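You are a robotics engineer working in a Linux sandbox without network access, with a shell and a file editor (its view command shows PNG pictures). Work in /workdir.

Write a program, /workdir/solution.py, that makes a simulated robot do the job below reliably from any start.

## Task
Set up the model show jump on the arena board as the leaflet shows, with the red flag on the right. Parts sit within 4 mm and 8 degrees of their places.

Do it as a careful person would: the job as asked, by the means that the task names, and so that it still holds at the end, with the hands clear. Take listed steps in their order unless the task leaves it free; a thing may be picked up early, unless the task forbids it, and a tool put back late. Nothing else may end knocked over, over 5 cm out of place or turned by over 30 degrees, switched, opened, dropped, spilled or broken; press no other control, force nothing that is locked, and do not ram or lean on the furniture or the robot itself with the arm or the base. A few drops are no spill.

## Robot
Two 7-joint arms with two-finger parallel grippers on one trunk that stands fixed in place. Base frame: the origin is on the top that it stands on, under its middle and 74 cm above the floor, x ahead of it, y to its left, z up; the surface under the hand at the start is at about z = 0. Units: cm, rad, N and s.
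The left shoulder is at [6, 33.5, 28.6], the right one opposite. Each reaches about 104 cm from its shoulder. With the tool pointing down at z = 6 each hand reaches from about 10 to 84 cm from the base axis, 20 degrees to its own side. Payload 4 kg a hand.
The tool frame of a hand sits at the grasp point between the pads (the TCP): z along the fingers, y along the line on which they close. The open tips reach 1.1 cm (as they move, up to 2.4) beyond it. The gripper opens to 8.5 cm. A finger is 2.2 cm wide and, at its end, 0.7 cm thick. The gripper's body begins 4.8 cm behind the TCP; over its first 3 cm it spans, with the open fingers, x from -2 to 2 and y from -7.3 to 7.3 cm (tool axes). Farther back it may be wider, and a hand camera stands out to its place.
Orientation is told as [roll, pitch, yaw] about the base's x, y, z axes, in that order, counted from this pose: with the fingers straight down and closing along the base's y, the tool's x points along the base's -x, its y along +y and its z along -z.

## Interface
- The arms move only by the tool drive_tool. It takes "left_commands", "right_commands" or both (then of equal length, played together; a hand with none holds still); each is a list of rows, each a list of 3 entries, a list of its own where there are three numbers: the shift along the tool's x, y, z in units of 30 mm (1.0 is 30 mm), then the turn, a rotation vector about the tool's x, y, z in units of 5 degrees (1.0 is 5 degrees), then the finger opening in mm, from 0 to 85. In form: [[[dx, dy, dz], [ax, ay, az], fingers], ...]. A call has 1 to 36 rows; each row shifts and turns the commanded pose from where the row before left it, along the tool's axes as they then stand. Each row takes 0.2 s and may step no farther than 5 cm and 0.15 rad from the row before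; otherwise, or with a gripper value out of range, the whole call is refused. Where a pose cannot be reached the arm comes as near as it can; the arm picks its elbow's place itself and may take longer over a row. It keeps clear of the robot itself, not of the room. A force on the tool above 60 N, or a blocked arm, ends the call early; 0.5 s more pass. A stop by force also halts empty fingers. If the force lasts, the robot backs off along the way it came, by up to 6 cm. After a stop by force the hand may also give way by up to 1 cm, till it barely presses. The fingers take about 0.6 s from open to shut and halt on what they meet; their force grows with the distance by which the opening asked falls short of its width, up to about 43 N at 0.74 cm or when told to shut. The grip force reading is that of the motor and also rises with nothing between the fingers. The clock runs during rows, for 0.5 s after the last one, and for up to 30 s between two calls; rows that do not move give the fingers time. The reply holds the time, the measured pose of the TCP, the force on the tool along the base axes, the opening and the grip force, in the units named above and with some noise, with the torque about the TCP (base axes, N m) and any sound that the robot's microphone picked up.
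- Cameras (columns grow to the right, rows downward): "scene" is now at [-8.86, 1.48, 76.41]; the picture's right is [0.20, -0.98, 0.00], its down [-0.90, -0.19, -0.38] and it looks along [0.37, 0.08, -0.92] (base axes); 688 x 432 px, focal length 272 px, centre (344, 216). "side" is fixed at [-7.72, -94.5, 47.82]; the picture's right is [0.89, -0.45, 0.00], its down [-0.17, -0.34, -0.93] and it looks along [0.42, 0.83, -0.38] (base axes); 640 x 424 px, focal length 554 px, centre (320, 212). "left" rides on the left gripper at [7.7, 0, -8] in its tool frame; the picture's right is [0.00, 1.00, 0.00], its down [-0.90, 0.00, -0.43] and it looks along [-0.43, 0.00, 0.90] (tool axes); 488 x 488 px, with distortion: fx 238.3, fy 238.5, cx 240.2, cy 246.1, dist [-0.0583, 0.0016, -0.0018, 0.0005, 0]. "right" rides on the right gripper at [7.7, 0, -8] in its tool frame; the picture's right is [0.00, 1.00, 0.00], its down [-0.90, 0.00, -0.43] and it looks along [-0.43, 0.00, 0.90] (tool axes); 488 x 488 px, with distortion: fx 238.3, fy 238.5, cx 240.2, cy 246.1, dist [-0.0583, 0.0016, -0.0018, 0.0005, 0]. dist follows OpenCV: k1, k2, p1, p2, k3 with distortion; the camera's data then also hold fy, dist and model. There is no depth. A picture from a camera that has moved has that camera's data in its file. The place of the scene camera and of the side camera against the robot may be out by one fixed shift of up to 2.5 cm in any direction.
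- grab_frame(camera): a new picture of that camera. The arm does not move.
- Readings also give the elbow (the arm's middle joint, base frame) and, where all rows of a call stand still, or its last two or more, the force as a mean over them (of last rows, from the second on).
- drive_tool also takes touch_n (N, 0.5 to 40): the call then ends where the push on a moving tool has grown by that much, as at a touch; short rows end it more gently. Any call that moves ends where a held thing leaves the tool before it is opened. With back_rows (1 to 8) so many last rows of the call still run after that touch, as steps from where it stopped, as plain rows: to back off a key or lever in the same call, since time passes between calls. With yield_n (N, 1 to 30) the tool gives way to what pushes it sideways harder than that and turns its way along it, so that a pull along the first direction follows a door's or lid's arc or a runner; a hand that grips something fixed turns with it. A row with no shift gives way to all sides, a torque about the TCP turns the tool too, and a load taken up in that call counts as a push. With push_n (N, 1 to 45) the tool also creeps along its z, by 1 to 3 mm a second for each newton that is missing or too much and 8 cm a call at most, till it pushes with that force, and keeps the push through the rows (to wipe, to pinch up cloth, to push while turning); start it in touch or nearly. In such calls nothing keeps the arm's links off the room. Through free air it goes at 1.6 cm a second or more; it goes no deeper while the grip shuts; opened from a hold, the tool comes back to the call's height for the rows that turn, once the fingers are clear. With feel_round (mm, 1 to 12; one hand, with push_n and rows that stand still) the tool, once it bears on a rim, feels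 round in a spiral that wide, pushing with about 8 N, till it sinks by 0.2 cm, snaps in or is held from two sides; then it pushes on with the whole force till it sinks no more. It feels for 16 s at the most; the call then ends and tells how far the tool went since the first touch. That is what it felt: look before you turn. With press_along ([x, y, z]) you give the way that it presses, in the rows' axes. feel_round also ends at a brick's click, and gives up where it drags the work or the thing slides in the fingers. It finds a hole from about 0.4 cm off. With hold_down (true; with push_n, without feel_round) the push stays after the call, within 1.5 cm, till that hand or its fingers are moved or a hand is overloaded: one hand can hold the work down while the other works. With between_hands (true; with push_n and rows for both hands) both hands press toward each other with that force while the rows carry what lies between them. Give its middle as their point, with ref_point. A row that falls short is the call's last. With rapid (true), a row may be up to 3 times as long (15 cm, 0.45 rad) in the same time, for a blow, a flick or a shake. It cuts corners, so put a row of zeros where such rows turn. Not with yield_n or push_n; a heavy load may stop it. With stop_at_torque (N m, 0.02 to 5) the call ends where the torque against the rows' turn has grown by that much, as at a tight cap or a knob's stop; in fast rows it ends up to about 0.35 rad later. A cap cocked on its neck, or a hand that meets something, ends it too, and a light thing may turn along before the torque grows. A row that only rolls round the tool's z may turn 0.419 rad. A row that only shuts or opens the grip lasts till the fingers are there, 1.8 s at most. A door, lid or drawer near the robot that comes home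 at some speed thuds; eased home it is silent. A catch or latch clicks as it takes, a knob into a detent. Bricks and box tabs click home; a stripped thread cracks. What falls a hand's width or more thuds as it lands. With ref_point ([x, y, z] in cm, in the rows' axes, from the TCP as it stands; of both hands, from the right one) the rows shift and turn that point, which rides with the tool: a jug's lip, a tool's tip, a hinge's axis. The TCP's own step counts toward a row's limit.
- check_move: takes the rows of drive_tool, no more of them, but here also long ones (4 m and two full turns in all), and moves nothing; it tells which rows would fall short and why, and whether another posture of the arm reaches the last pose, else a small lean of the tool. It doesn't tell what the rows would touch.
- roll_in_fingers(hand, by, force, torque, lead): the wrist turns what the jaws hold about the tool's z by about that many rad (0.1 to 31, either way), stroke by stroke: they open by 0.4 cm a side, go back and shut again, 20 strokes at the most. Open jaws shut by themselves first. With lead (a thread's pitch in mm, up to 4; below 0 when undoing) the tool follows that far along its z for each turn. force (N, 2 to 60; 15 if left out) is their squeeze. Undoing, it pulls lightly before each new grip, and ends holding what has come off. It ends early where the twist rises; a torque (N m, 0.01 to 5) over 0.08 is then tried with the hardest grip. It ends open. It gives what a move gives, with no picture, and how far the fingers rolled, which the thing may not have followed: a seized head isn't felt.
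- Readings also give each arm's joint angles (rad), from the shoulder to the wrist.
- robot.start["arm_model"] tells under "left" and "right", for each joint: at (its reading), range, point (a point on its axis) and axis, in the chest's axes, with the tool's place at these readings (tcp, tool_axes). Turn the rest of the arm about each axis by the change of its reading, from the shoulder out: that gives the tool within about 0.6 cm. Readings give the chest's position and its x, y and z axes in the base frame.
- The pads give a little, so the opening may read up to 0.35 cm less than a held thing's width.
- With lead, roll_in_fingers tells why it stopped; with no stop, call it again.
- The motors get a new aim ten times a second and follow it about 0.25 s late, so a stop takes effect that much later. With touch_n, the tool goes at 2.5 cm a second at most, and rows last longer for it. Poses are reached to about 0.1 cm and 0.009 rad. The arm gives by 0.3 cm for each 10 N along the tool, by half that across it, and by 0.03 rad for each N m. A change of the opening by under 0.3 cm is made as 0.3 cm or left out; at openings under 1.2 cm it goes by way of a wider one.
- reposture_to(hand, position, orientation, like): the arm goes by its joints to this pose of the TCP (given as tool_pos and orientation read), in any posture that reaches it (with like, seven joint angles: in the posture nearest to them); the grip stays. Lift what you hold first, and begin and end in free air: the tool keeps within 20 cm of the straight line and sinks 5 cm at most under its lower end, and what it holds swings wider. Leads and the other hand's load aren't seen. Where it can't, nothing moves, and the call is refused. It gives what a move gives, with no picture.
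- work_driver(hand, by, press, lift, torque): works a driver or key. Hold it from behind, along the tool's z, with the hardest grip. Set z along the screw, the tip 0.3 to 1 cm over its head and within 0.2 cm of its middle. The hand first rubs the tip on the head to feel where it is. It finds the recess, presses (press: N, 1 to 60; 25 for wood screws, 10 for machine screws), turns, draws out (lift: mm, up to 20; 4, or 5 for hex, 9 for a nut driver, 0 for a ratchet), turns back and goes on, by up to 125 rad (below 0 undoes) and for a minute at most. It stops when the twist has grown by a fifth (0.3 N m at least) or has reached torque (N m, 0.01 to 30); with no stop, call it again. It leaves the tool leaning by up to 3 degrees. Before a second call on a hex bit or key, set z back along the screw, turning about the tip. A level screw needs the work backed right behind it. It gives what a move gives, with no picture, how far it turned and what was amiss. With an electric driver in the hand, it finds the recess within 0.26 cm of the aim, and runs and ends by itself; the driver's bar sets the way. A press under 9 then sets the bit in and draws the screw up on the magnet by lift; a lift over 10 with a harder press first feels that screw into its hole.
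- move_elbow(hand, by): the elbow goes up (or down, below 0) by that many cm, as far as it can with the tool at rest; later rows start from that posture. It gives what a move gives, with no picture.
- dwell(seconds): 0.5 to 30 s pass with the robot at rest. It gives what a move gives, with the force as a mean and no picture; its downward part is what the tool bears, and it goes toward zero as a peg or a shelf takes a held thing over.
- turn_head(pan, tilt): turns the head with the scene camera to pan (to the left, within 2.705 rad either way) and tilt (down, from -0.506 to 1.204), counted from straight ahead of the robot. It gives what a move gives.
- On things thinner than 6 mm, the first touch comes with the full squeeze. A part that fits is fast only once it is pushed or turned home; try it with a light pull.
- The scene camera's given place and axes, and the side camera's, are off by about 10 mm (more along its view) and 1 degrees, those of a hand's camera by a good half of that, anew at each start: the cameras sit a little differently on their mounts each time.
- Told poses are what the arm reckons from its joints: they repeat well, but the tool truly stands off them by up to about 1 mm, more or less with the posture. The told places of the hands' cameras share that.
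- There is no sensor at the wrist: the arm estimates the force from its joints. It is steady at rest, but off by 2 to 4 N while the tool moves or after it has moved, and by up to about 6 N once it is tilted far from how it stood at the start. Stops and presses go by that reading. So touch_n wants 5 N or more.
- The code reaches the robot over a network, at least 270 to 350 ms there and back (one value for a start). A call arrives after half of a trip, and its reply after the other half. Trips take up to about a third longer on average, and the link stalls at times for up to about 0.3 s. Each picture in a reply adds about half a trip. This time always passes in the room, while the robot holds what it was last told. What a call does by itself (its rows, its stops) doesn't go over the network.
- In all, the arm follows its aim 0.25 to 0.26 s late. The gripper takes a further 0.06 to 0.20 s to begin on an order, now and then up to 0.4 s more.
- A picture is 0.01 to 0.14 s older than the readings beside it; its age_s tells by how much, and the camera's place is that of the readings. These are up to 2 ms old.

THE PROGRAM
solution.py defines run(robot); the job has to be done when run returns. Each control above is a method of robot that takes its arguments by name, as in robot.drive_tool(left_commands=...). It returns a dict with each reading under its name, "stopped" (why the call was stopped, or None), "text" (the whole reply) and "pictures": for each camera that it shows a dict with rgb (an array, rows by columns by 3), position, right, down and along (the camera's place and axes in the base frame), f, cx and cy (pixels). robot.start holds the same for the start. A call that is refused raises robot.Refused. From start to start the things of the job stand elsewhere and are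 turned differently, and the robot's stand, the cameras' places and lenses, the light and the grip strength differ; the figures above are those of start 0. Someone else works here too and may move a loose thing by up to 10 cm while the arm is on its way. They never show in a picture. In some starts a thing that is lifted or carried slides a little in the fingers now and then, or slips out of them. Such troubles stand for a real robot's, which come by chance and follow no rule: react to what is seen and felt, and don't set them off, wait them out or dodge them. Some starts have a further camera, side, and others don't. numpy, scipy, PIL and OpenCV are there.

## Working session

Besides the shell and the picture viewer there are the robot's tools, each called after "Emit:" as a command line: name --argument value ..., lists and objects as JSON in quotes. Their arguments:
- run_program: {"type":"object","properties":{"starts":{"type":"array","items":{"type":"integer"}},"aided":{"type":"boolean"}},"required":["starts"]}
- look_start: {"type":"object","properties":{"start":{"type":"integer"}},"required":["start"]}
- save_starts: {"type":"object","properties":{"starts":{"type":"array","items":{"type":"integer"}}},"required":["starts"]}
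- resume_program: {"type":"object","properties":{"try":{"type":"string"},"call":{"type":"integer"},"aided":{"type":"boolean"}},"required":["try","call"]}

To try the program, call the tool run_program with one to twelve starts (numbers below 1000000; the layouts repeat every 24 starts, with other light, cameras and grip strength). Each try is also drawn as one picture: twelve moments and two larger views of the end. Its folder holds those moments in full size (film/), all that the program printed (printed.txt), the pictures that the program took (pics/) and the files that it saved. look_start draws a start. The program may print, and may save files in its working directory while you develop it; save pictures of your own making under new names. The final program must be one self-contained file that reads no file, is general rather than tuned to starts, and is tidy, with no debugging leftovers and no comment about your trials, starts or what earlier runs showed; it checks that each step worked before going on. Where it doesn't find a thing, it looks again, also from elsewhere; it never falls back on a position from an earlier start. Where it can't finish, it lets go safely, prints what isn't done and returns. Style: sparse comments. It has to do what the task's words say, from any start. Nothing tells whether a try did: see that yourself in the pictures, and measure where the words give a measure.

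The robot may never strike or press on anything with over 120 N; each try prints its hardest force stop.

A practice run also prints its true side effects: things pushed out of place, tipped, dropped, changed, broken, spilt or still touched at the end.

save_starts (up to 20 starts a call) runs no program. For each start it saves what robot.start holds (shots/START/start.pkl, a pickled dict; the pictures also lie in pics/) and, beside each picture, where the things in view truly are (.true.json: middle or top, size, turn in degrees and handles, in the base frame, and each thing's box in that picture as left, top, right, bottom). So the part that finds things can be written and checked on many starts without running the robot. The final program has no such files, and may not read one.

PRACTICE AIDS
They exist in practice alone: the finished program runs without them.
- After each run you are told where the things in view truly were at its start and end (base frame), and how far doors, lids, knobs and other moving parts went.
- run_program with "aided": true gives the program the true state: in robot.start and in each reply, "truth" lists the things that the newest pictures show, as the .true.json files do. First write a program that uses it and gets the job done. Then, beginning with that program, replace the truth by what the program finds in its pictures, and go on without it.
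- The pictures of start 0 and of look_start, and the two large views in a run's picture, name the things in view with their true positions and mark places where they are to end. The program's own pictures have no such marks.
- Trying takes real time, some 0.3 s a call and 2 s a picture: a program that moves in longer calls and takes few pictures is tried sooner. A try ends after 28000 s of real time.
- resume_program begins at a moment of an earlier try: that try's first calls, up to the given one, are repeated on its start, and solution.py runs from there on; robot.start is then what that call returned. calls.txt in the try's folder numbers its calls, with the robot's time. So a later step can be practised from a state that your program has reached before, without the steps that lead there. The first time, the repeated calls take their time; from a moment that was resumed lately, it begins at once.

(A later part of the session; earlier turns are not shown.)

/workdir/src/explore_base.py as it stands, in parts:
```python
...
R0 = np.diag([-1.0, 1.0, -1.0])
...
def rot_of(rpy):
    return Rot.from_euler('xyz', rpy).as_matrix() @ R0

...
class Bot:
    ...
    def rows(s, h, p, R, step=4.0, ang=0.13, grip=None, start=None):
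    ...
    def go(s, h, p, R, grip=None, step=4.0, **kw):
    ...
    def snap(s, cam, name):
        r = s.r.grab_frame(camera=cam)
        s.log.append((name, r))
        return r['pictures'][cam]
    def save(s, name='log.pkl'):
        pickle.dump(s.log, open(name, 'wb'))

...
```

View /workdir/v/a.png

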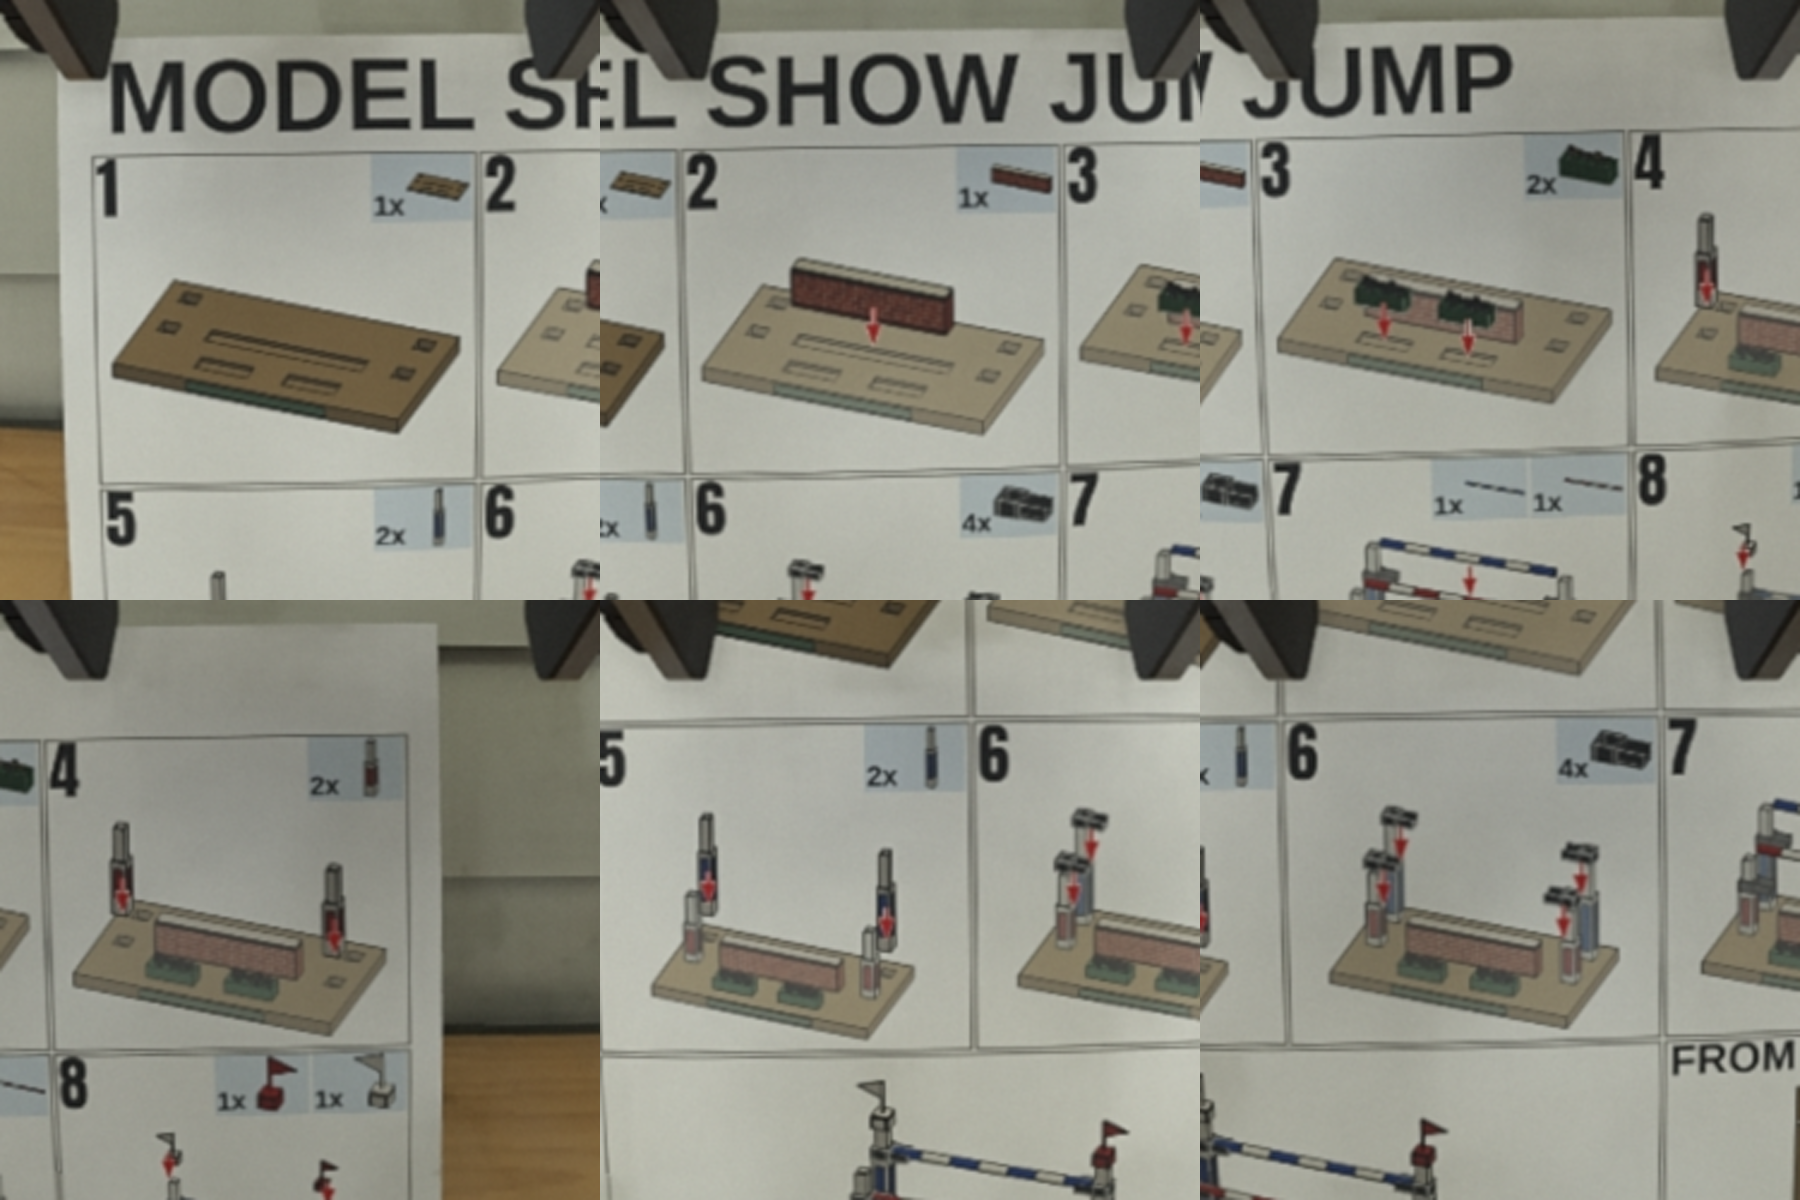

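View /workdir/v/b.png

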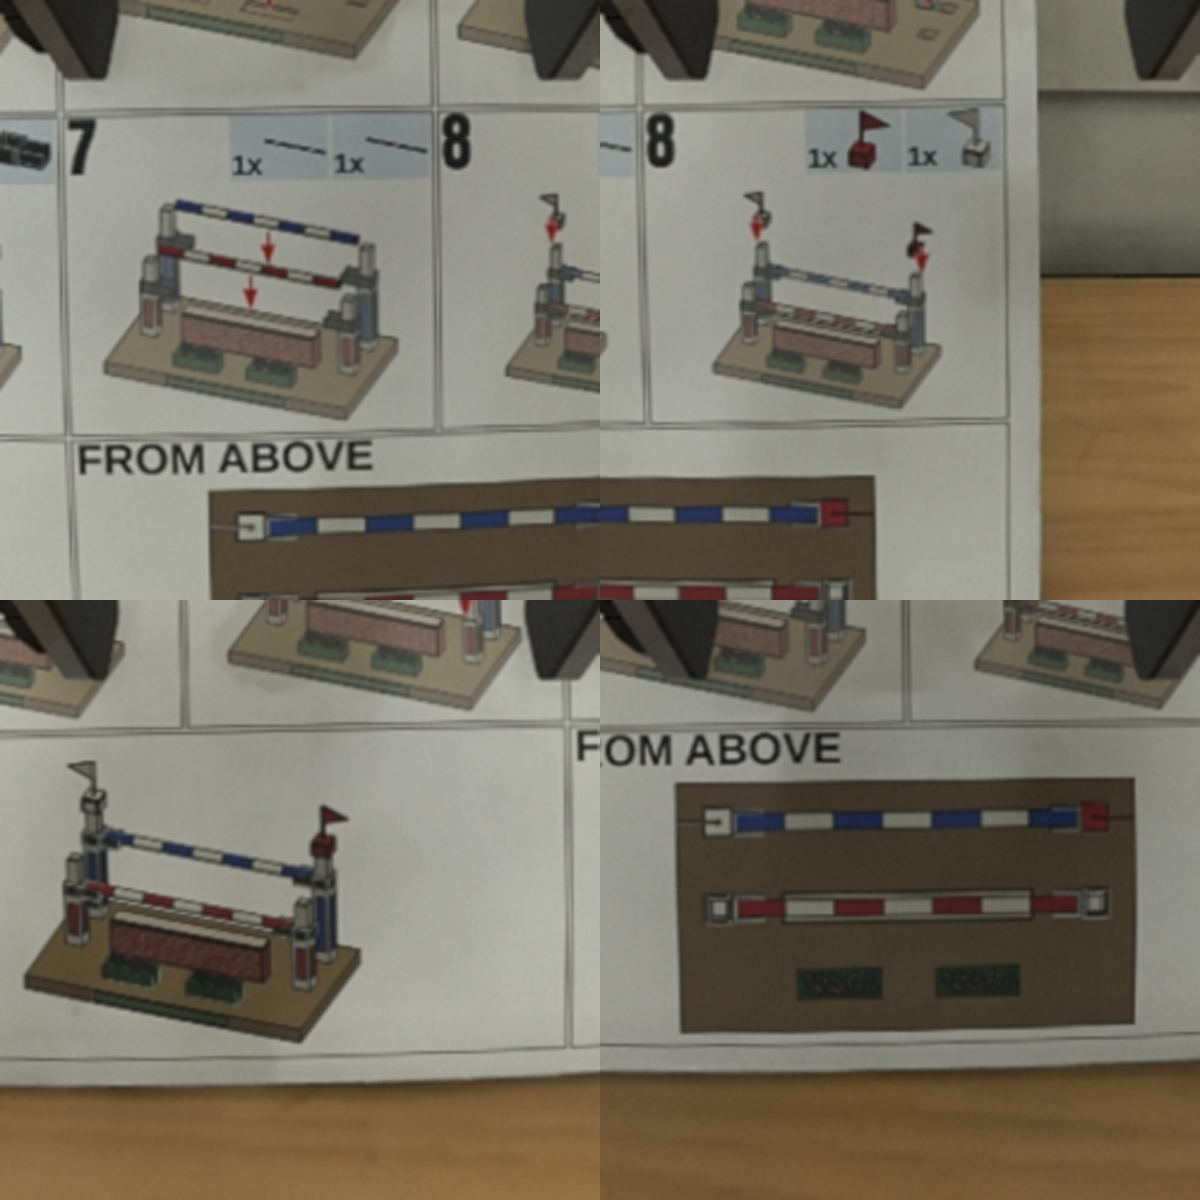

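```bash
cd /workdir; python3 -c "
import pickle,cv2,numpy as np
L=pickle.load(open('runs/004_start16/log.pkl','rb'))
D={n:list(r['pictures'].values())[0] for n,r in L}
def crop(n,s=110,c=(240,290)):
    im=D[n]['rgb'][::-1,::-1,::-1]
    im=im[max(0,c[1]-s):c[1]+s,c[0]-s:c[0]+s]
    return cv2.resize(im,(480,480),interpolation=cv2.INTER_CUBIC)
g=lambda im:(255*(im/255.)**0.6).astype(np.uint8)
cv2.imwrite('v/a.png',np.vstack([np.hstack([g(crop(n,60,(245,290))) for n in ('cup','cup2','cup4')]),np.hstack([crop(n,70,(245,290)) for n in ('flag','flagw','planter')]),np.hstack([crop(n,160,(244,300)) for n in ('std','std2','pole')])]))
cv2.imwrite('v/b.png',np.hstack([cv2.resize(D[n]['rgb'][::-1,::-1,::-1],None,fx=1.5,fy=1.5) for n in ('board','wall')]))
print(L[-1][1]['truth'], L[-1][1]['taken'], L[-1][1]['text'])
"
```

```text
[{'name': 'arena board', 'centre': [31.0, 2.0, 0.9], 'size': [33.0, 18.0, 1.8], 'yaw': -90.0, 'tilt': 0, 'foot_top_z': [0.0, 1.8]}, {'name': 'short standard', 'centre': [46.5, 35.2, 6.6], 'size': [2.0, 2.0, 12.2], 'yaw': -88.0, 'tilt': 0, 'foot_top_z': [0.5, 12.7]}, {'name': 'jump cup', 'centre': [20.1, -19.8, 0.8], 'size': [4.3, 2.2, 1.6], 'yaw': -61.0, 'tilt': 0, 'foot_top_z': [0.0, 1.6]}, {'name': 'short standard', 'centre': [46.9, 24.0, 6.6], 'size': [2.0, 2.0, 12.2], 'yaw': -88.0, 'tilt': 0, 'foot_top_z': [0.5, 12.7]}, {'name': 'jump cup', 'centre': [44.6, -5.9, 0.8], 'size': [4.3, 2.2, 1.6], 'yaw': -56.0, 'tilt': 0, 'foot_top_z': [0.0, 1.6]}, {'name': 'red striped pole', 'centre': [24.7, 39.0, 1.8], 'size': [24.5, 1.2, 1.2], 'yaw': -91.0, 'tilt': 11, 'foot_top_z': [1.1, 2.5]}, {'name': 'tall standard', 'centre': [46.2, 40.8, 8.6], 'size': [2.0, 2.0, 16.2], 'yaw': -88.0, 'tilt': 0, 'foot_top_z': [0.5, 16.7]}, {'name': 'jump cup', 'centre': [41.3, -37.2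, 0.8], 'size': [4.3, 2.2, 1.6], 'yaw': 103.0, 'tilt': 0, 'foot_top_z': [0.0, 1.6]}, {'name': 'tall standard', 'centre': [46.7, 29.6, 8.6], 'size': [2.0, 2.0, 16.2], 'yaw': -88.0, 'tilt': 0, 'foot_top_z': [0.5, 16.7]}, {'name': 'jump cup', 'centre': [31.5, -33.7, 0.8], 'size': [4.3, 2.2, 1.6], 'yaw': -86.0, 'tilt': 0, 'foot_top_z': [0.0, 1.6]}, {'name': 'blue striped pole', 'centre': [29.7, 39.0, 1.8], 'size': [24.5, 1.2, 1.2], 'yaw': -91.0, 'tilt': 11, 'foot_top_z': [1.1, 2.5]}, {'name': 'brick wall', 'centre': [24.5, -47.5, 2.5], 'size': [18.0, 2.2, 5.0], 'yaw': 117.0, 'tilt': 0, 'foot_top_z': [0.0, 5.0]}, {'name': 'flower planter', 'centre': [16.9, -13.0, 1.6], 'size': [6.0, 2.2, 3.1], 'yaw': -160.0, 'tilt': 0, 'foot_top_z': [0.0, 3.1]}, {'name': 'white flag', 'centre': [43.2, -12.1, 3.0], 'size': [4.0, 2.1, 6.0], 'yaw': -80.0, 'tilt': 0, 'foot_top_z': [0.0, 6.0]}, {'name': 'flower planter', 'centre': [48.4, -18.9, 1.6], 'size': [6.0, 2.2, 3.1], 'yaw': -99.0, 'tilt': 0, 'foot_top_z': [0.0, 3.1]}, {'name': 'red flag', 'centre': [58.2, -29.8, 3.0], 'size': [4.0, 2.1, 6.0], 'yaw': 46.0, 'tilt': 0, 'foot_top_z': [0.0, 6.0]}]  taken
```

View /workdir/v/a.png

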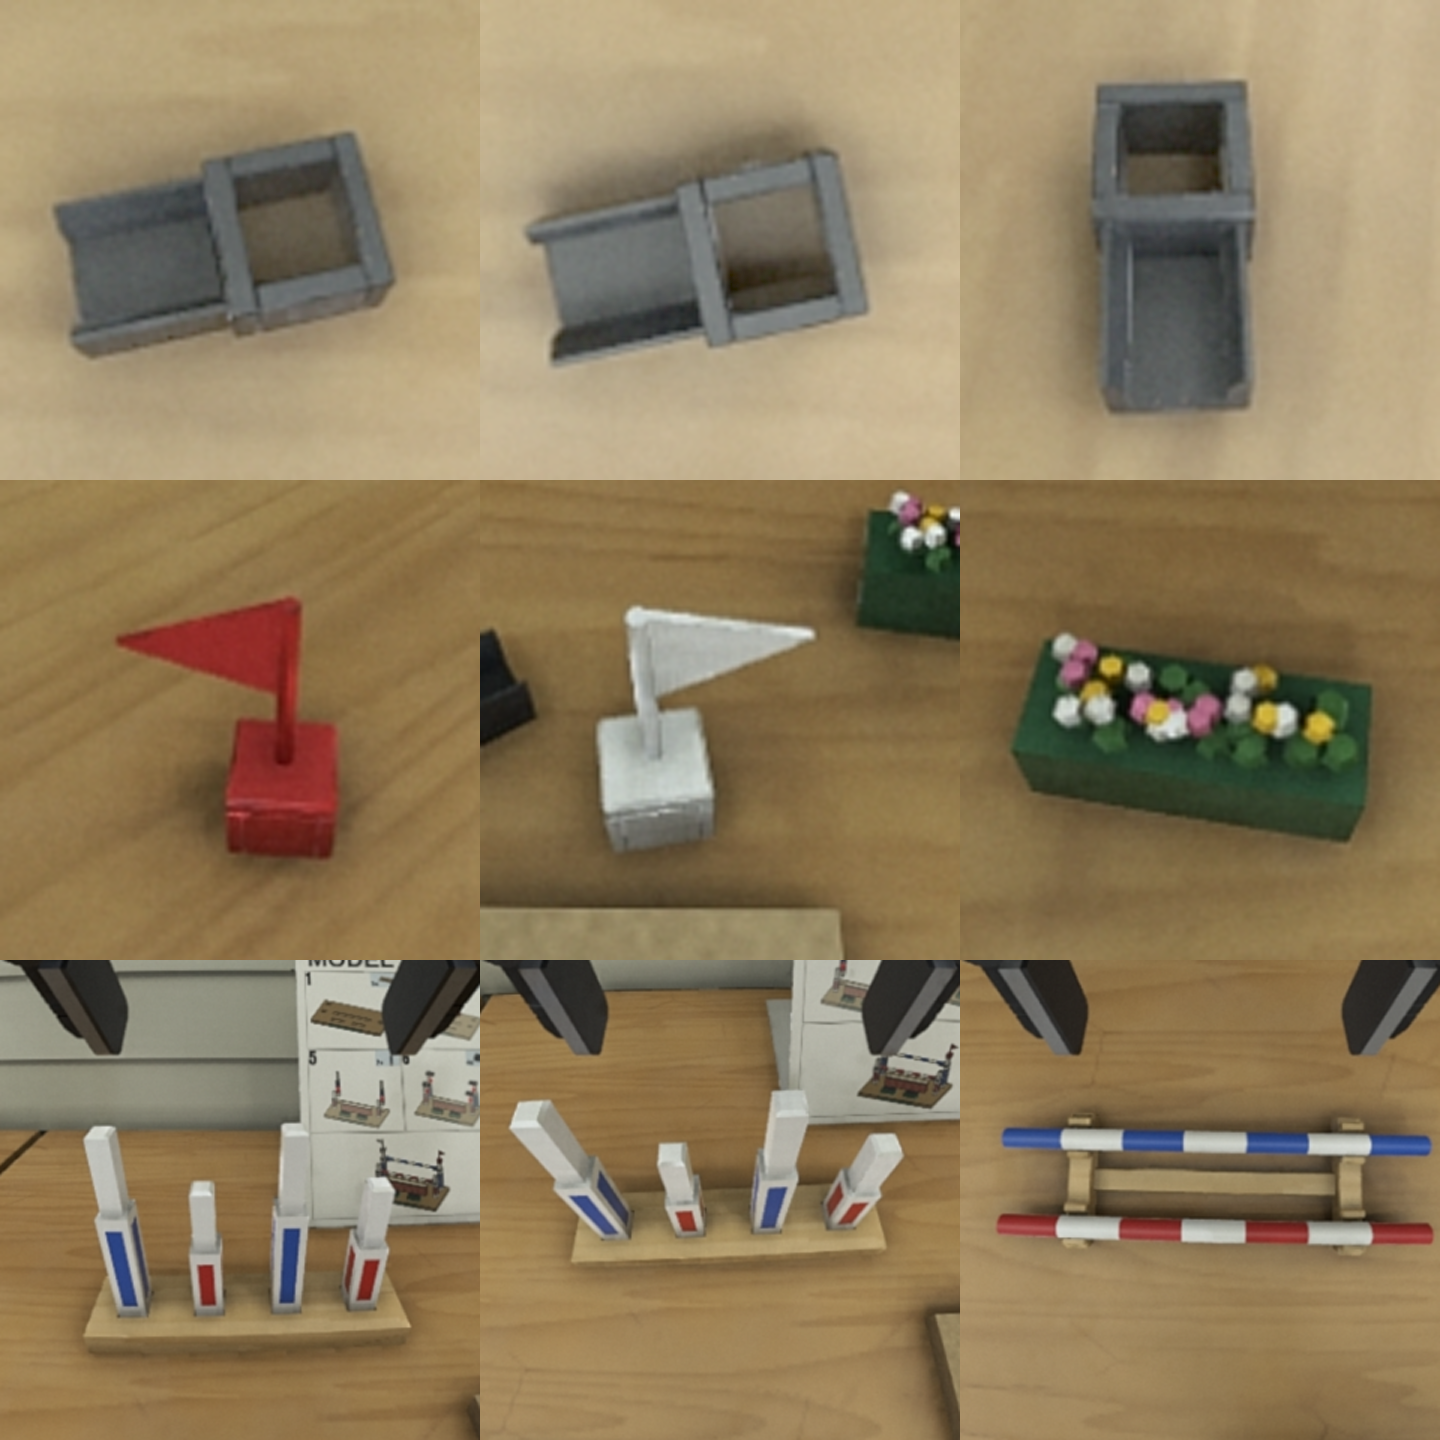

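View /workdir/v/b.png

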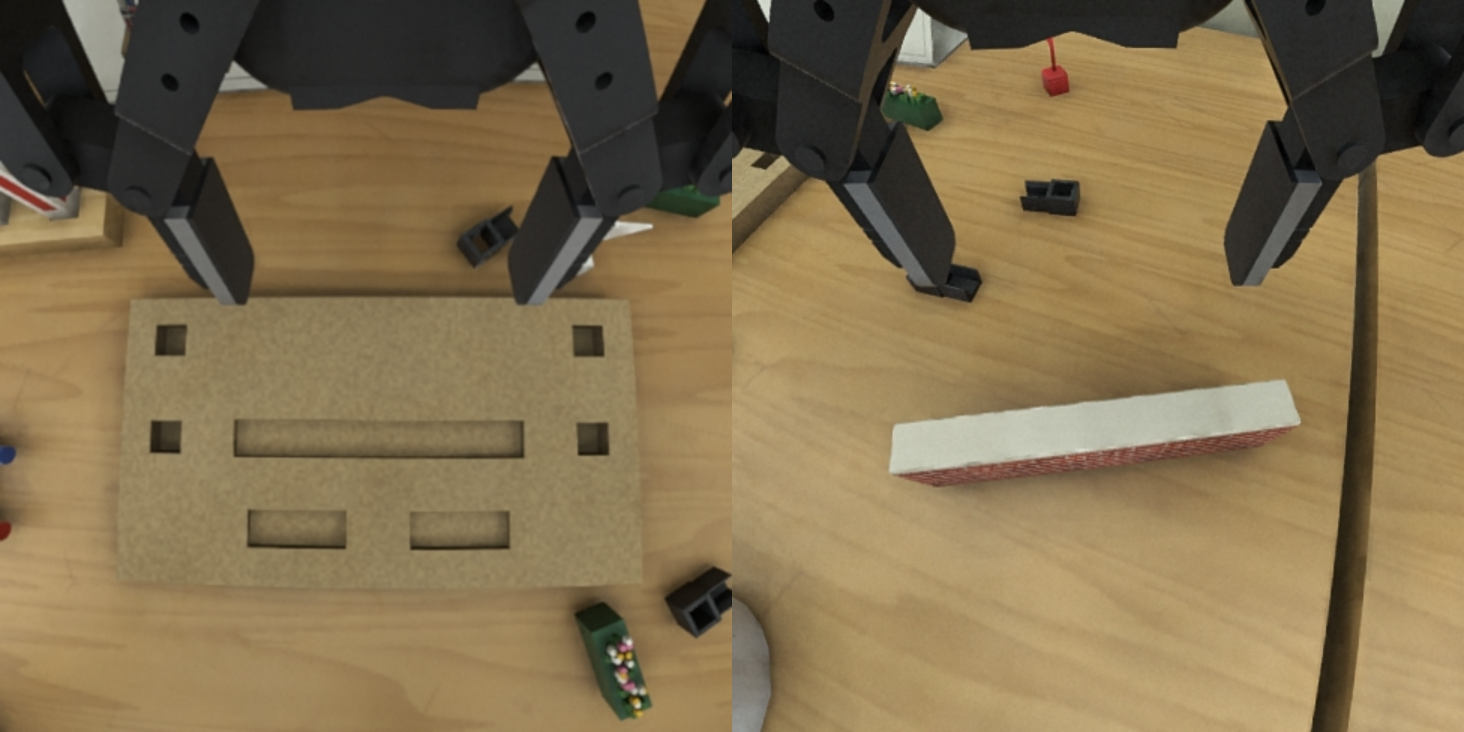

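View /workdir/runs/004_start16/film.png

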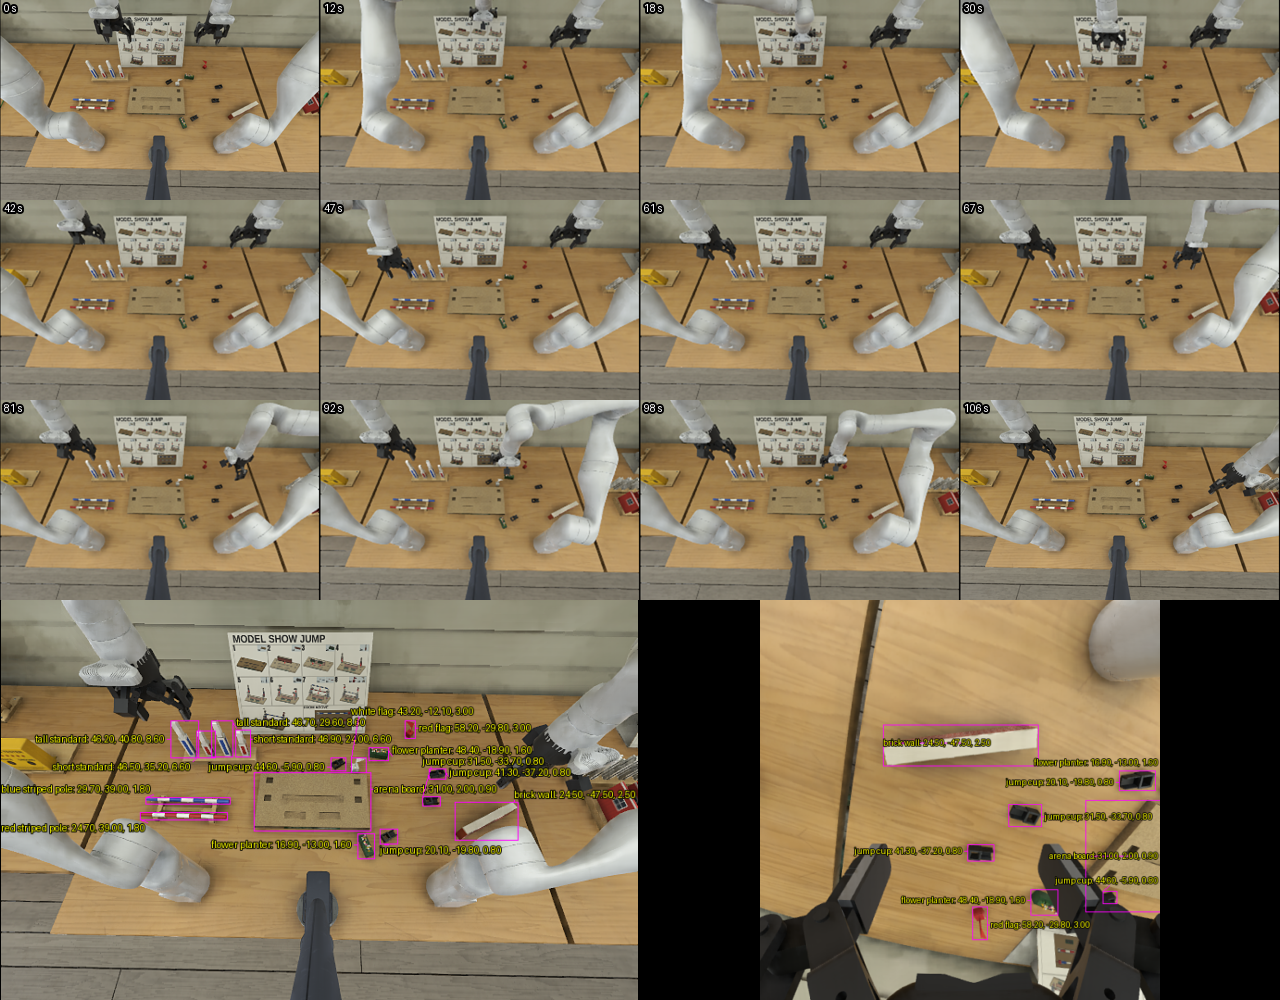

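```bash
cd /workdir; cat src/explore_base.py > solution.py; cat >> solution.py <<'E'

def show(b, h, tag):
    r = b.last
    print(tag, r['clock'], r[h + '_tool_pos'], r[h + '_orientation'], 'F', r[h + '_contact_force'], 'T', r[h + '_torque'], r[h + '_grip_width'], r[h + '_grasp_force'], r['stopped'])

def run(robot):
    b = Bot(robot)
    h = 'right'
    def drive(rows, tag, **kw):
        b.last = robot.drive_tool(right_commands=rows, **kw); show(b, h, tag)
    b.go('left', [36, 34, 30], R0)
    b.go('right', [50, -48, 12], R0)
    Z = [0, 0, 0]
    for i in range(3): drive([[Z, Z, 85]], 'zero')
    for i in range(2): b.last = robot.dwell(seconds=1.0); show(b, h, 'dwell')
    for d in (0.02, 0.05, 0.1, 0.3, 1.0):
        for i in range(4): drive([[[0, d / 3, 0], Z, 85]], 'y+%.2f' % d)
    for i in range(4): drive([[[0, -1 / 3, 0], Z, 85], [Z, Z, 85], [Z, Z, 85]], 'y-1 settle')
    for i in range(4): drive([[Z, [0, 0, 0.05], 85]], 'rz .25deg')
    for i in range(3): drive([[[0, 0, 0.1 / 3], Z, 85]] * 10, 'z 10x.1')
    b.go('right', [50, -48, 12], R0)
    for g in (85, 60, 45, 35, 22, 15, 0):
        drive([[Z, Z, g]], 'grip %d' % g)
        b.snap('right', 'g%d' % g)
    b.grip[h] = 0
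    b.go('right', [50, -48, 4], R0)
    drive([[[0, 0, 0.2 / 3], Z, 0]] * 15, 'touch', touch_n=6)
    print(b.last['text'])
    b.last = robot.dwell(seconds=0.6); show(b, h, 'dwell')
    drive([[[0, 0, -0.1 / 3], Z, 0]], 'up.1')
    drive([[[0, 0, -0.1 / 3], Z, 0]], 'up.1')
    drive([[[0, 0, -0.1 / 3], Z, 0]], 'up.1')
    for g in (22, 43, 85):
        b.go('right', [50, -48, 3.2], R0)
        b.go('right', [50, -48, 3.2], R0, grip=g)
        drive([[[0, 0, 0.1 / 3], Z, g]] * 26, 'touch %d' % g, touch_n=6)
    b.go('right', [50, -48, 25], R0, grip=22)
    print(robot.check_move(right_commands=[[[0, 0, 0], [0, 0, -30], 22]]))
    print(robot.check_move(right_commands=[[[0, 0, 0], [0, 0, 30], 22], [[10, 0, 0], Z, 22]]))
    # the right gripper as the left camera sees it
    b.go('right', [42, -8, 16], R0)
    Rl = Rot.from_euler('x', -55, degrees=True).as_matrix() @ rot_of([0, 0, -np.pi / 2])
    print(robot.check_move(left_commands=b.rows('left', np.array([42, 14, 30.]), Rl, step=100, ang=10)))
    b.go('left', [42, 14, 30], Rl)
    for yaw in (0, -45, -90):
        b.go('right', [42, -8, 16], rot_of([0, 0, np.radians(yaw)]), grip=22)
        b.snap('left', 'side%d' % yaw); b.log.append(('state', b.last))
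    for g in (0, 43, 85):
        drive([[Z, Z, g]], 'grip %d' % g)
        b.snap('left', 'sideg%d' % g); b.log.append(('state', b.last))
    b.snap('side', 'sidecam'); b.snap('scene', 'scenecam')
    b.save()
E
```

```text
(no output)
```

Emit:
run_program --starts '[16]'

```text
start 16: the program ran to its end; ended at 118 s after 88 calls; force stops 0; side effects: none; picture: runs/005_start16/film.png
truly, at the start (base frame, cm): arena board middle [31.0, 2.0, 0.9], turned -90.0 degrees; short standard middle [46.5, 35.2, 6.6], turned -88.0 degrees; jump cup middle [20.1, -19.8, 0.8], turned -61.0 degrees; short standard middle [46.9, 24.0, 6.6], turned -88.0 degrees; jump cup middle [44.6, -5.9, 0.8], turned -56.0 degrees; red striped pole middle [24.7, 39.0, 1.8], turned -91.0 degrees; tall standard middle [46.2, 40.8, 8.6], turned -88.0 degrees; jump cup middle [41.3, -37.2, 0.8], turned 103.0 degrees; tall standard middle [46.7, 29.6, 8.6], turned -88.0 degrees; jump cup middle [31.5, -33.7, 0.8], turned -86.0 degrees; blue striped pole middle [29.7, 39.0, 1.8], turned -91.0 degrees; brick wall middle [24.5, -47.5, 2.5], turned 117.0 degrees; flower planter middle [16.9, -13.0, 1.6], turned -160.0 degrees; white flag middle [43.2, -12.1, 3.0], turned -80.0 degrees; flower planter middle [48.4, -18.9, 1.6], turned -99.0 degrees; red flag middle [58.2, -29.8, 3.0], turned 46.0 degrees
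truly, at the end (base frame, cm): arena board middle [31.0, 2.0, 0.9], turned -90.0 degrees; short standard middle [46.5, 35.2, 6.6], turned -88.0 degrees; jump cup middle [20.1, -19.8, 0.8], turned -61.0 degrees; short standard middle [46.9, 24.0, 6.6], turned -88.0 degrees; jump cup middle [44.6, -5.9, 0.8], turned -56.0 degrees; red striped pole middle [24.7, 39.0, 1.8], turned -91.0 degrees; tall standard middle [46.4, 39.4, 8.6], turned -88.0 degrees; jump cup middle [41.3, -37.2, 0.8], turned 103.0 degrees; tall standard middle [46.7, 29.6, 8.6], turned -88.0 degrees; jump cup middle [31.5, -33.7, 0.8], turned -86.0 degrees; blue striped pole middle [29.7, 39.0, 1.8], turned -91.0 degrees; brick wall middle [24.5, -47.5, 2.5], turned 117.0 degrees; flower planter middle [16.9, -13.0, 1.6], turned -160.0 degrees; white flag middle [43.2, -12.1, 3.0], turned -80.0 degrees; flower planter middle [48.4, -18.9, 1.6], turned -99.0 degrees; red flag middle [58.2, -29.8, 3.0], turned 46.0 degrees
[] 82.1
touch 43 85.4 [50.09, -47.95, 2.21] [-0.002, 0.001, -0.002] F [0.6, 0.0, 1.5] T [0.05, 0.13, 0.08] 4.28 0.3 stopped in row 12 (right hand): the force on the tool changed by as much as was asked; the commanded pose now lies on the row's line, as far along as the tool got
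go right [ 50.  -48.    3.2] err [-0.1  -0.02 -0.01] [0.52 0.   0.4 ] [] 86.5
go right [ 50.  -48.    3.2] err [ 0.06  0.04 -0.01] [-0.4  -0.52 -0.12] [] 88.1
touch 85 94.0 [50.05, -47.92, 1.09] [-0.002, -0.007, 0.0] F [-0.4, -0.2, 1.8] T [0.07, 0.0, 0.03] 8.53 0.7 stopped in row 25 (right hand): the force on the tool changed by as much as was asked; the commanded pose now lies on the row's line, as far along as the tool got
go right [ 50. -48.  25.] err [ 0.03 -0.04 -0.02] [-0.23  0.   -0.11] [] 96.0
{'stopped': None, 'text': 'right hand would fall short: row 1 (row 1: joint 6, 7 at its end (1 is at the shoulder); short by 0.1 cm and 1.99 rad; another posture of the arm reaches the last pose)', 'right hand would fall short': 'row 1 (row 1: joint 6, 7 at its end (1 is at the shoulder); short by 0.1 cm and 1.99 rad; another posture of the arm reaches the last pose)', 'pictures': {}}
{'stopped': None, 'text': 'right hand would fall short: row 2 (row 2: joint 4 at its end (1 is at the shoulder); short by 2.1 cm and 0.0 rad; no clear posture reaches the last pose from here; it does with the tool turned by [-0.07, -0.244, 0.0] rad about the base axes)', 'right hand would fall short': 'row 2 (row 2: joint 4 at its end (1 is at the shoulder); short by 2.1 cm and 0.0 rad; no clear posture reaches the last pose from here; it does with the tool turned by [-0.07, -0.244, 0.0] rad about the base axes)', 'pictures': {}}
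go right [42. -8. 16.] err [0.09 0.03 0.05] [-0.11  0.23 -0.29] [] 99.7
{'stopped': None, 'text': 'every row is in reach', 'every row is in reach': '', 'pictures': {}}
go left [42. 14. 30.] err [ 0.02 -0.05 -0.03] [-0.12  0.07 -0.11] [] 104.2
go right [42. -8. 16.] err [-0.02  0.07  0.  ] [0.11 0.17 0.29] [] 105.3
go right [42. -8. 16.] err [ 0.   -0.07 -0.04] [-0.28 -0.12 -0.32] [] 108.0
go right [42. -8. 16.] err [-0.01  0.    0.06] [0.   0.   0.22] [] 110.4
grip 0 112.2 [41.99, -8.02, 16.04] [0.0, 0.0, -1.564] F [0.0, -0.3, 0.7] T [0.07, 0.13, 0.09] 0.0 23.0 None
grip 43 114.1 [41.99, -8.01, 16.04] [0.0, 0.0, -1.564] F [0.3, -0.4, 0.9] T [0.08, 0.17, 0.08] 4.28 0.1 None
grip 85 116.0 [41.99, -8.02, 16.03] [0.0, 0.0, -1.564] F [0.0, -0.3, 0.8] T [0.07, 0.13, 0.08] 8.5 0.2 None
```

```bash
cd /workdir; cat runs/005*/printed.txt | cut -c1-600
```

```text
go left [36. 34. 30.] err [ 0.05  0.01 -0.04] [-0.   -0.11 -0.11] [] 2.6
go right [ 50. -48.  12.] err [-0.04  0.01 -0.05] [ 0.11 -0.   -0.11] [] 5.2
zero 6.2 [49.97, -47.94, 11.99] [0.0, 0.0, -0.002] F [1.2, -1.4, -0.4] T [0.11, 0.28, 0.17] 8.53 0.2 None
zero 7.4 [49.97, -47.94, 11.98] [0.0, 0.0, -0.002] F [1.0, -1.3, -0.4] T [0.1, 0.26, 0.17] 8.53 0.1 None
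zero 8.5 [49.97, -47.94, 11.99] [0.0, 0.0, -0.002] F [0.9, -1.5, -0.3] T [0.12, 0.24, 0.17] 8.53 0.0 None
dwell 10.4 [49.97, -47.94, 11.99] [0.0, 0.0, -0.002] F [1.1, -1.4, -0.5] T [0.12, 0.27, 0.16] 8.53 0.0 None
dwell 12.2 [49.97, -47.94, 11.99] [0.0, 0.0, -0.002] F [1.0, -1.4, -0.3] T [0.12, 0.25, 0.17] 8.53 0.0 None
y+0.02 13.2 [49.97, -47.94, 11.99] [0.0, 0.0, -0.002] F [1.1, -1.3, -0.4] T [0.09, 0.26, 0.17] 8.53 0.1 None
y+0.02 14.2 [49.97, -47.94, 11.99] [0.0, 0.0, -0.002] F [1.1, -1.2, -0.4] T [0.1, 0.26, 0.17] 8.53 0.1 None
y+0.02 15.3 [49.97, -47.94, 11.99] [0.0, 0.0, -0.002] F [1.2, -1.4, -0.4] T [0.11, 0.28, 0.17] 8.53 0.1 None
y+0.02 16.4 [49.97, -47.94, 11.99] [0.0, 0.0, -0.002] F [1.0, -1.3, -0.3] T [0.11, 0.25, 0.16] 8.53 0.0 None
y+0.05 17.5 [49.98, -47.83, 11.99] [0.0, 0.0, -0.002] F [1.4, -1.7, 0.1] T [0.14, 0.25, 0.2] 8.53 0.1 None
y+0.05 18.6 [49.98, -47.84, 11.99] [0.0, 0.0, -0.002] F [1.3, -1.6, 0.1] T [0.13, 0.23, 0.2] 8.53 0.0 None
y+0.05 19.6 [49.94, -47.73, 12.02] [0.0, 0.0, -0.002] F [1.6, -1.5, 0.2] T [0.16, 0.27, 0.22] 8.53 0.0 None
y+0.05 20.6 [49.94, -47.74, 12.02] [0.0, 0.0, -0.002] F [1.7, -1.4, 0.2] T [0.14, 0.29, 0.21] 8.53 0.0 None
y+0.10 21.7 [49.98, -47.57, 11.99] [0.0, 0.0, -0.002] F [1.5, -1.2, 0.5] T [0.08, 0.2, 0.17] 8.53 0.1 None
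y+0.10 22.7 [49.97, -47.49, 12.0] [0.0, 0.0, -0.002] F [0.6, -1.4, 0.9] T [0.1, 0.02, 0.15] 8.53 0.0 None
y+0.10 23.8 [49.98, -47.37, 11.98] [0.0, 0.0, -0.002] F [0.4, -1.6, 0.7] T [0.14, 0.03, 0.11] 8.53 0.1 None
y+0.10 24.8 [49.97, -47.31, 11.99] [0.0, 0.0, -0.002] F [-0.1, -1.6, 1.4] T [0.16, -0.03, 0.09] 8.53 0.0 None
y+0.30 25.9 [49.97, -46.98, 11.99] [-0.002, 0.0, -0.002] F [0.3, -0.6, 2.2] T [0.07, -0.03, -0.05] 8.53 0.1 None
y+0.30 26.9 [49.99, -46.64, 12.0] [-0.002, 0.0, -0.002] F [0.7, -0.6, 0.8] T [0.02, 0.16, -0.12] 8.53 0.2 None
y+0.30 28.0 [49.99, -46.36, 12.01] [-0.002, 0.0, -0.002] F [1.2, -0.8, 0.2] T [0.08, 0.14, -0.08] 8.53 0.1 None
y+0.30 29.0 [49.98, -46.06, 12.01] [-0.002, 0.0, -0.002] F [0.9, -0.8, 1.2] T [0.12, 0.03, -0.14] 8.53 0.0 None
y+1.00 30.0 [49.96, -45.1, 12.0] [-0.002, 0.0, -0.002] F [-0.7, -0.6, 1.1] T [0.04, -0.17, -0.05] 8.53 0.1 None
y+1.00 31.0 [49.99, -44.07, 11.98] [-0.002, 0.0, -0.002] F [0.4, -0.7, 1.5] T [-0.01, 0.05, 0.08] 8.53 0.0 None
y+1.00 32.1 [49.98, -43.07, 11.94] [-0.002, 0.0, -0.002] F [1.4, -1.7, 1.0] T [0.16, 0.07, -0.01] 8.53 0.0 None
y+1.00 33.1 [50.0, -42.13, 11.94] [-0.002, 0.0, -0.002] F [0.5, -1.6, 0.7] T [0.25, 0.09, -0.03] 8.53 0.0 None
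y-1 settle 34.5 [49.99, -43.09, 11.97] [0.0, 0.0, -0.002] F [-1.4, -0.1, 0.5] T [-0.04, -0.02, -0.1] 8.53 0.0 None
y-1 settle 35.9 [50.0, -44.07, 11.97] [0.0, 0.0, -0.002] F [-0.5, 0.1, 1.0] T [-0.07, 0.12, -0.01] 8.53 0.1 None
y-1 settle 37.4 [49.97, -45.09, 11.99] [0.0, 0.0, -0.002] F [0.9, -0.1, 0.3] T [-0.06, 0.3, -0.09] 8.53 0.0 None
y-1 settle 39.1 [49.98, -46.04, 12.0] [0.0, 0.0, -0.002] F [-0.5, 0.7, 0.2] T [-0.14, 0.21, -0.1] 8.53 0.0 None
rz .25deg 40.1 [49.99, -46.04, 12.01] [0.0, 0.0, -0.002] F [-0.6, 0.5, 0.0] T [-0.1, 0.2, -0.1] 8.53 0.1 None
rz .25deg 41.1 [49.98, -46.16, 12.0] [0.0, 0.0, -0.01] F [0.2, 1.4, 0.7] T [-0.17, 0.32, -0.03] 8.53 0.1 None
rz .25deg 42.1 [49.98, -46.16, 12.01] [0.0, 0.0, -0.01] F [-0.1, 1.5, 0.5] T [-0.19, 0.28, -0.03] 8.53 0.1 None
rz .25deg 43.2 [49.98, -46.15, 11.99] [0.0, 0.0, -0.019] F [-0.5, 1.2, 0.8] T [-0.14, 0.22, -0.01] 8.53 0.0 None
z 10x.1 46.0 [50.02, -46.07, 11.01] [0.0, 0.0, -0.019] F [1.2, 0.0, 1.2] T [0.02, 0.19, 0.1] 8.53 0.1 None
z 10x.1 48.8 [50.02, -46.12, 10.0] [0.0, 0.0, -0.019] F [0.4, -0.4, 2.2] T [0.03, 0.07, 0.08] 8.53 0.1 None
z 10x.1 51.7 [49.95, -46.06, 8.99] [0.0, 0.002, -0.019] F [-0.2, 0.0, 2.2] T [-0.03, -0.05, 0.16] 8.53 0.1 None
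go right [ 50. -48.  12.] err [ 0.07 -0.05  0.09] [ 0.    0.   -0.11] [] 52.7
grip 85 53.8 [50.07, -48.01, 12.01] [0.0, 0.002, -0.002] F [0.5, -1.9, -0.1] T [0.24, 0.17, -0.05] 8.53 0.0 None
grip 60 55.7 [50.06, -48.01, 12.02] [0.0, 0.0, -0.002] F [0.5, -1.9, -0.3] T [0.25, 0.17, -0.06] 6.01 0.1 None
grip 45 57.4 [50.07, -48.02, 12.02] [0.0, 0.0, -0.002] F [0.3, -2.0, -0.4] T [0.25, 0.14, -0.06] 4.54 0.0 None
grip 35 59.1 [50.07, -48.01, 12.02] [0.0, 0.0, -0.002] F [0.4, -1.9, -0.1] T [0.24, 0.16, -0.06] 3.53 0.1 None
grip 22 60.8 [50.07, -48.01, 12.01] [0.0, 0.0, -0.002] F [0.7, -1.8, -0.3] T [0.23, 0.19, -0.06] 2.23 0.0 None
grip 15 62.5 [50.06, -48.01, 12.01] [0.0, 0.0, -0.002] F [0.4, -2.1, 0.1] T [0.27, 0.15, -0.06] 1.51 0.0 None
grip 0 64.3 [50.06, -48.01, 12.01] [0.0, 0.0, -0.002] F [0.6, -2.0, -0.1] T [0.25, 0.18, -0.05] 0.0 23.6 None
go right [ 50. -48.   4.] err [ 0.01  0.   -0.03] [ 0.    0.11 -0.11] [] 66.1
touch 69.1 [50.05, -48.01, 2.38] [0.0, 0.002, -0.002] F [1.5, -0.5, 2.4] T [0.09, 0.24, 0.11] 0.0 23.3 stopped in row 11 (right hand): the force on the tool changed by as much as was asked; the commanded pose now lies on the row's line, as far along as the tool got
clock: 69.1
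left_tool_pos: [36.05, 34.01, 29.96]
left_orientation: [0.0, 0.0, 0.0]
left_contact_force: [0.9, -0.3, 1.2]
left_torque: [0.03, -0.05, -0.09]
left_grip_width: 8.53
left_grasp_force: 0.1
left_joint angles: [-1.276, 0.117, -1.332, 1.855, 0.119, 1.26, 3.051]
left_elbow: [6.3, 37.38, 70.42]
right_tool_pos: [50.05, -48.01, 2.38]
right_orientation: [0.0, 0.002, -0.002]
right_contact_force: [1.5, -0.5, 2.4]
right_torque: [0.09, 0.24, 0.11]
right_grip_width: 0.0
right_grasp_force: 23.3
right_joint angles: [-0.845, 0.965, -0.859, 1.766, 0.939, 0.881, 2.686]
right_elbow: [28.2, -59.2, 52.99]
right joints allow a turn about the tool's z of: [6.283, -0.524]
chest position: [0.0, 0.01, 28.57]
chest axes: [[1.0, 0.0, 0.0], [0.0, 1.0, 0.0], [0.0, 0.0, 1.0]]
head pan, tilt: [0.003, 1.066]
stopped in row 11 (right hand): the force on the tool changed by as much as was asked; the commanded pose now lies on the row's line, as far along as the tool got
dwell 70.6 [50.04, -48.03, 2.38] [0.0, 0.0, -0.002] F [1.3, -0.7, 1.8] T [0.1, 0.23, 0.1] 0.0 23.7 None
up.1 71.6 [50.02, -48.04, 2.49] [0.0, 0.0, -0.002] F [1.0, -1.0, 1.2] T [0.16, 0.19, 0.01] 0.0 23.7 None
up.1 72.6 [50.04, -48.05, 2.57] [0.0, 0.0, -0.002] F [1.2, 0.1, 0.5] T [0.04, 0.21, -0.11] 0.0 24.0 None
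up.1 73.6 [50.04, -48.03, 2.69] [0.0, 0.0, -0.002] F [0.6, -0.3, 0.9] T [0.07, 0.18, -0.21] 0.0 23.3 None
go right [ 50.  -48.    3.2] err [-0.02 -0.05  0.03] [-0.11 -0.    0.4 ] [] 74.6
go right [ 50.  -48.    3.2] err [ 0.    0.07 -0.06] [ 0.    0.   -0.11] [] 76.2
touch 22 79.5 [49.99, -47.95, 2.39] [0.0, 0.001, -0.002] F [0.6, -0.2, 1.6] T [0.01, 0.14, 0.05] 2.2 0.0 stopped in row 12 (right hand): the force on the tool changed by as much as was asked; the commanded pose now lies on the row's line, as far along as the tool got
go right [ 50.  -48.    3.2] err [-0.06 -0.07 -0.01] [-0.11  0.   -0.11] [] 80.5
go right [ 50.  -48.    3.2] err [ 0.06  0.08 -0.06] [ 0.    0.   -0.11] [] 82.1
touch 43 85.4 [50.09, -47.95, 2.21] [-0.002, 0.001, -0.002] F [0.6, 0.0, 1.5] T [0.05, 0.13, 0.08] 4.28 0.3 stopped in row 12 (right hand): the force on the tool changed by as much as was asked; the commanded pose now lies on the row's line, as far along as the tool got
go right [ 50.  -48.    3.2] err [-0.1  -0.02 -0.01] [0.52 0.   0.4 ] [] 86.5
go right [ 50.  -48.    3.2] err [ 0.06  0.04 -0.01] [-0.4  -0.52 -0.12] [] 88.1
touch 85 94.0 [50.05, -47.92, 1.09] [-0.002, -0.007, 0.0] F [-0.4, -0.2, 1.8] T [0.07, 0.0, 0.03] 8.53 0.7 stopped in row 25 (right hand): the force on the tool changed by as much as was asked; the commanded pose now lies on the row's line, as far along as the tool got
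go right [ 50. -48.  25.] err [ 0.03 -0.04 -0.02] [-0.23  0.   -0.11] [] 96.0
{'stopped': None, 'text': 'right hand would fall short: row 1 (row 1: joint 6, 7 at its end (1 is at the shoulder); short by 0.1 cm and 1.99 rad; another posture of the arm reaches the last pose)', 'right hand would fall short': 'row 1 (row 1: joint 6, 7 at its end (1 is at the shoulder); short by 0.1 cm and 1.99 rad; another posture of the arm reaches the last pose)', 'pictures': {}}
{'stopped': None, 'text': 'right hand would fall short: row 2 (row 2: joint 4 at its end (1 is at the shoulder); short by 2.1 cm and 0.0 rad; no clear posture reaches the last pose from here; it does with the tool turned by [-0.07, -0.244, 0.0] rad about the base axes)', 'right hand would fall short': 'row 2 (row 2: joint 4 at its end (1 is at the shoulder); short by 2.1 cm and 0.0 rad; no clear posture reaches the last pose from here; it does with the tool turned by [-0.07, -0.244, 0.0] rad about the base axes)', 'pictures': {}}
go right [42. -8. 16.] err [0.09 0.03 0.05] [-0.11  0.23 -0.29] [] 99.7
{'stopped': None, 'text': 'every row is in reach', 'every row is in reach': '', 'pictures': {}}
go left [42. 14. 30.] err [ 0.02 -0.05 -0.03] [-0.12  0.07 -0.11] [] 104.2
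go right [42. -8. 16.] err [-0.02  0.07  0.  ] [0.11 0.17 0.29] [] 105.3
go right [42. -8. 16.] err [ 0.   -0.07 -0.04] [-0.28 -0.12 -0.32] [] 108.0
go right [42. -8. 16.] err [-0.01  0.    0.06] [0.   0.   0.22] [] 110.4
grip 0 112.2 [41.99, -8.02, 16.04] [0.0, 0.0, -1.564] F [0.0, -0.3, 0.7] T [0.07, 0.13, 0.09] 0.0 23.0 None
grip 43 114.1 [41.99, -8.01, 16.04] [0.0, 0.0, -1.564] F [0.3, -0.4, 0.9] T [0.08, 0.17, 0.08] 4.28 0.1 None
grip 85 116.0 [41.99, -8.02, 16.03] [0.0, 0.0, -1.564] F [0.0, -0.3, 0.8] T [0.07, 0.13, 0.08] 8.5 0.2 None
```

```bash
cd /workdir; python3 -c "
import pickle,cv2,numpy as np
L=pickle.load(open('runs/005_start16/log.pkl','rb'))
D={n:list(r['pictures'].values())[0] for n,r in L if r['pictures']}
g=lambda im:(255*(im/255.)**0.6).astype(np.uint8)
f=lambda n:g(D[n]['rgb'][::-1,::-1,::-1])
cv2.imwrite('v/a.png',np.vstack([np.hstack([f(n) for n in r]) for r in (('g45','g22','g0'),('side0','side-45','side-90'),('sideg0','sideg43','sideg85'))]))
cv2.imwrite('v/b.png',cv2.resize(D['sidecam']['rgb'][...,::-1],None,fx=2,fy=2,interpolation=cv2.INTER_CUBIC))
"
```

```text
(no output)
```

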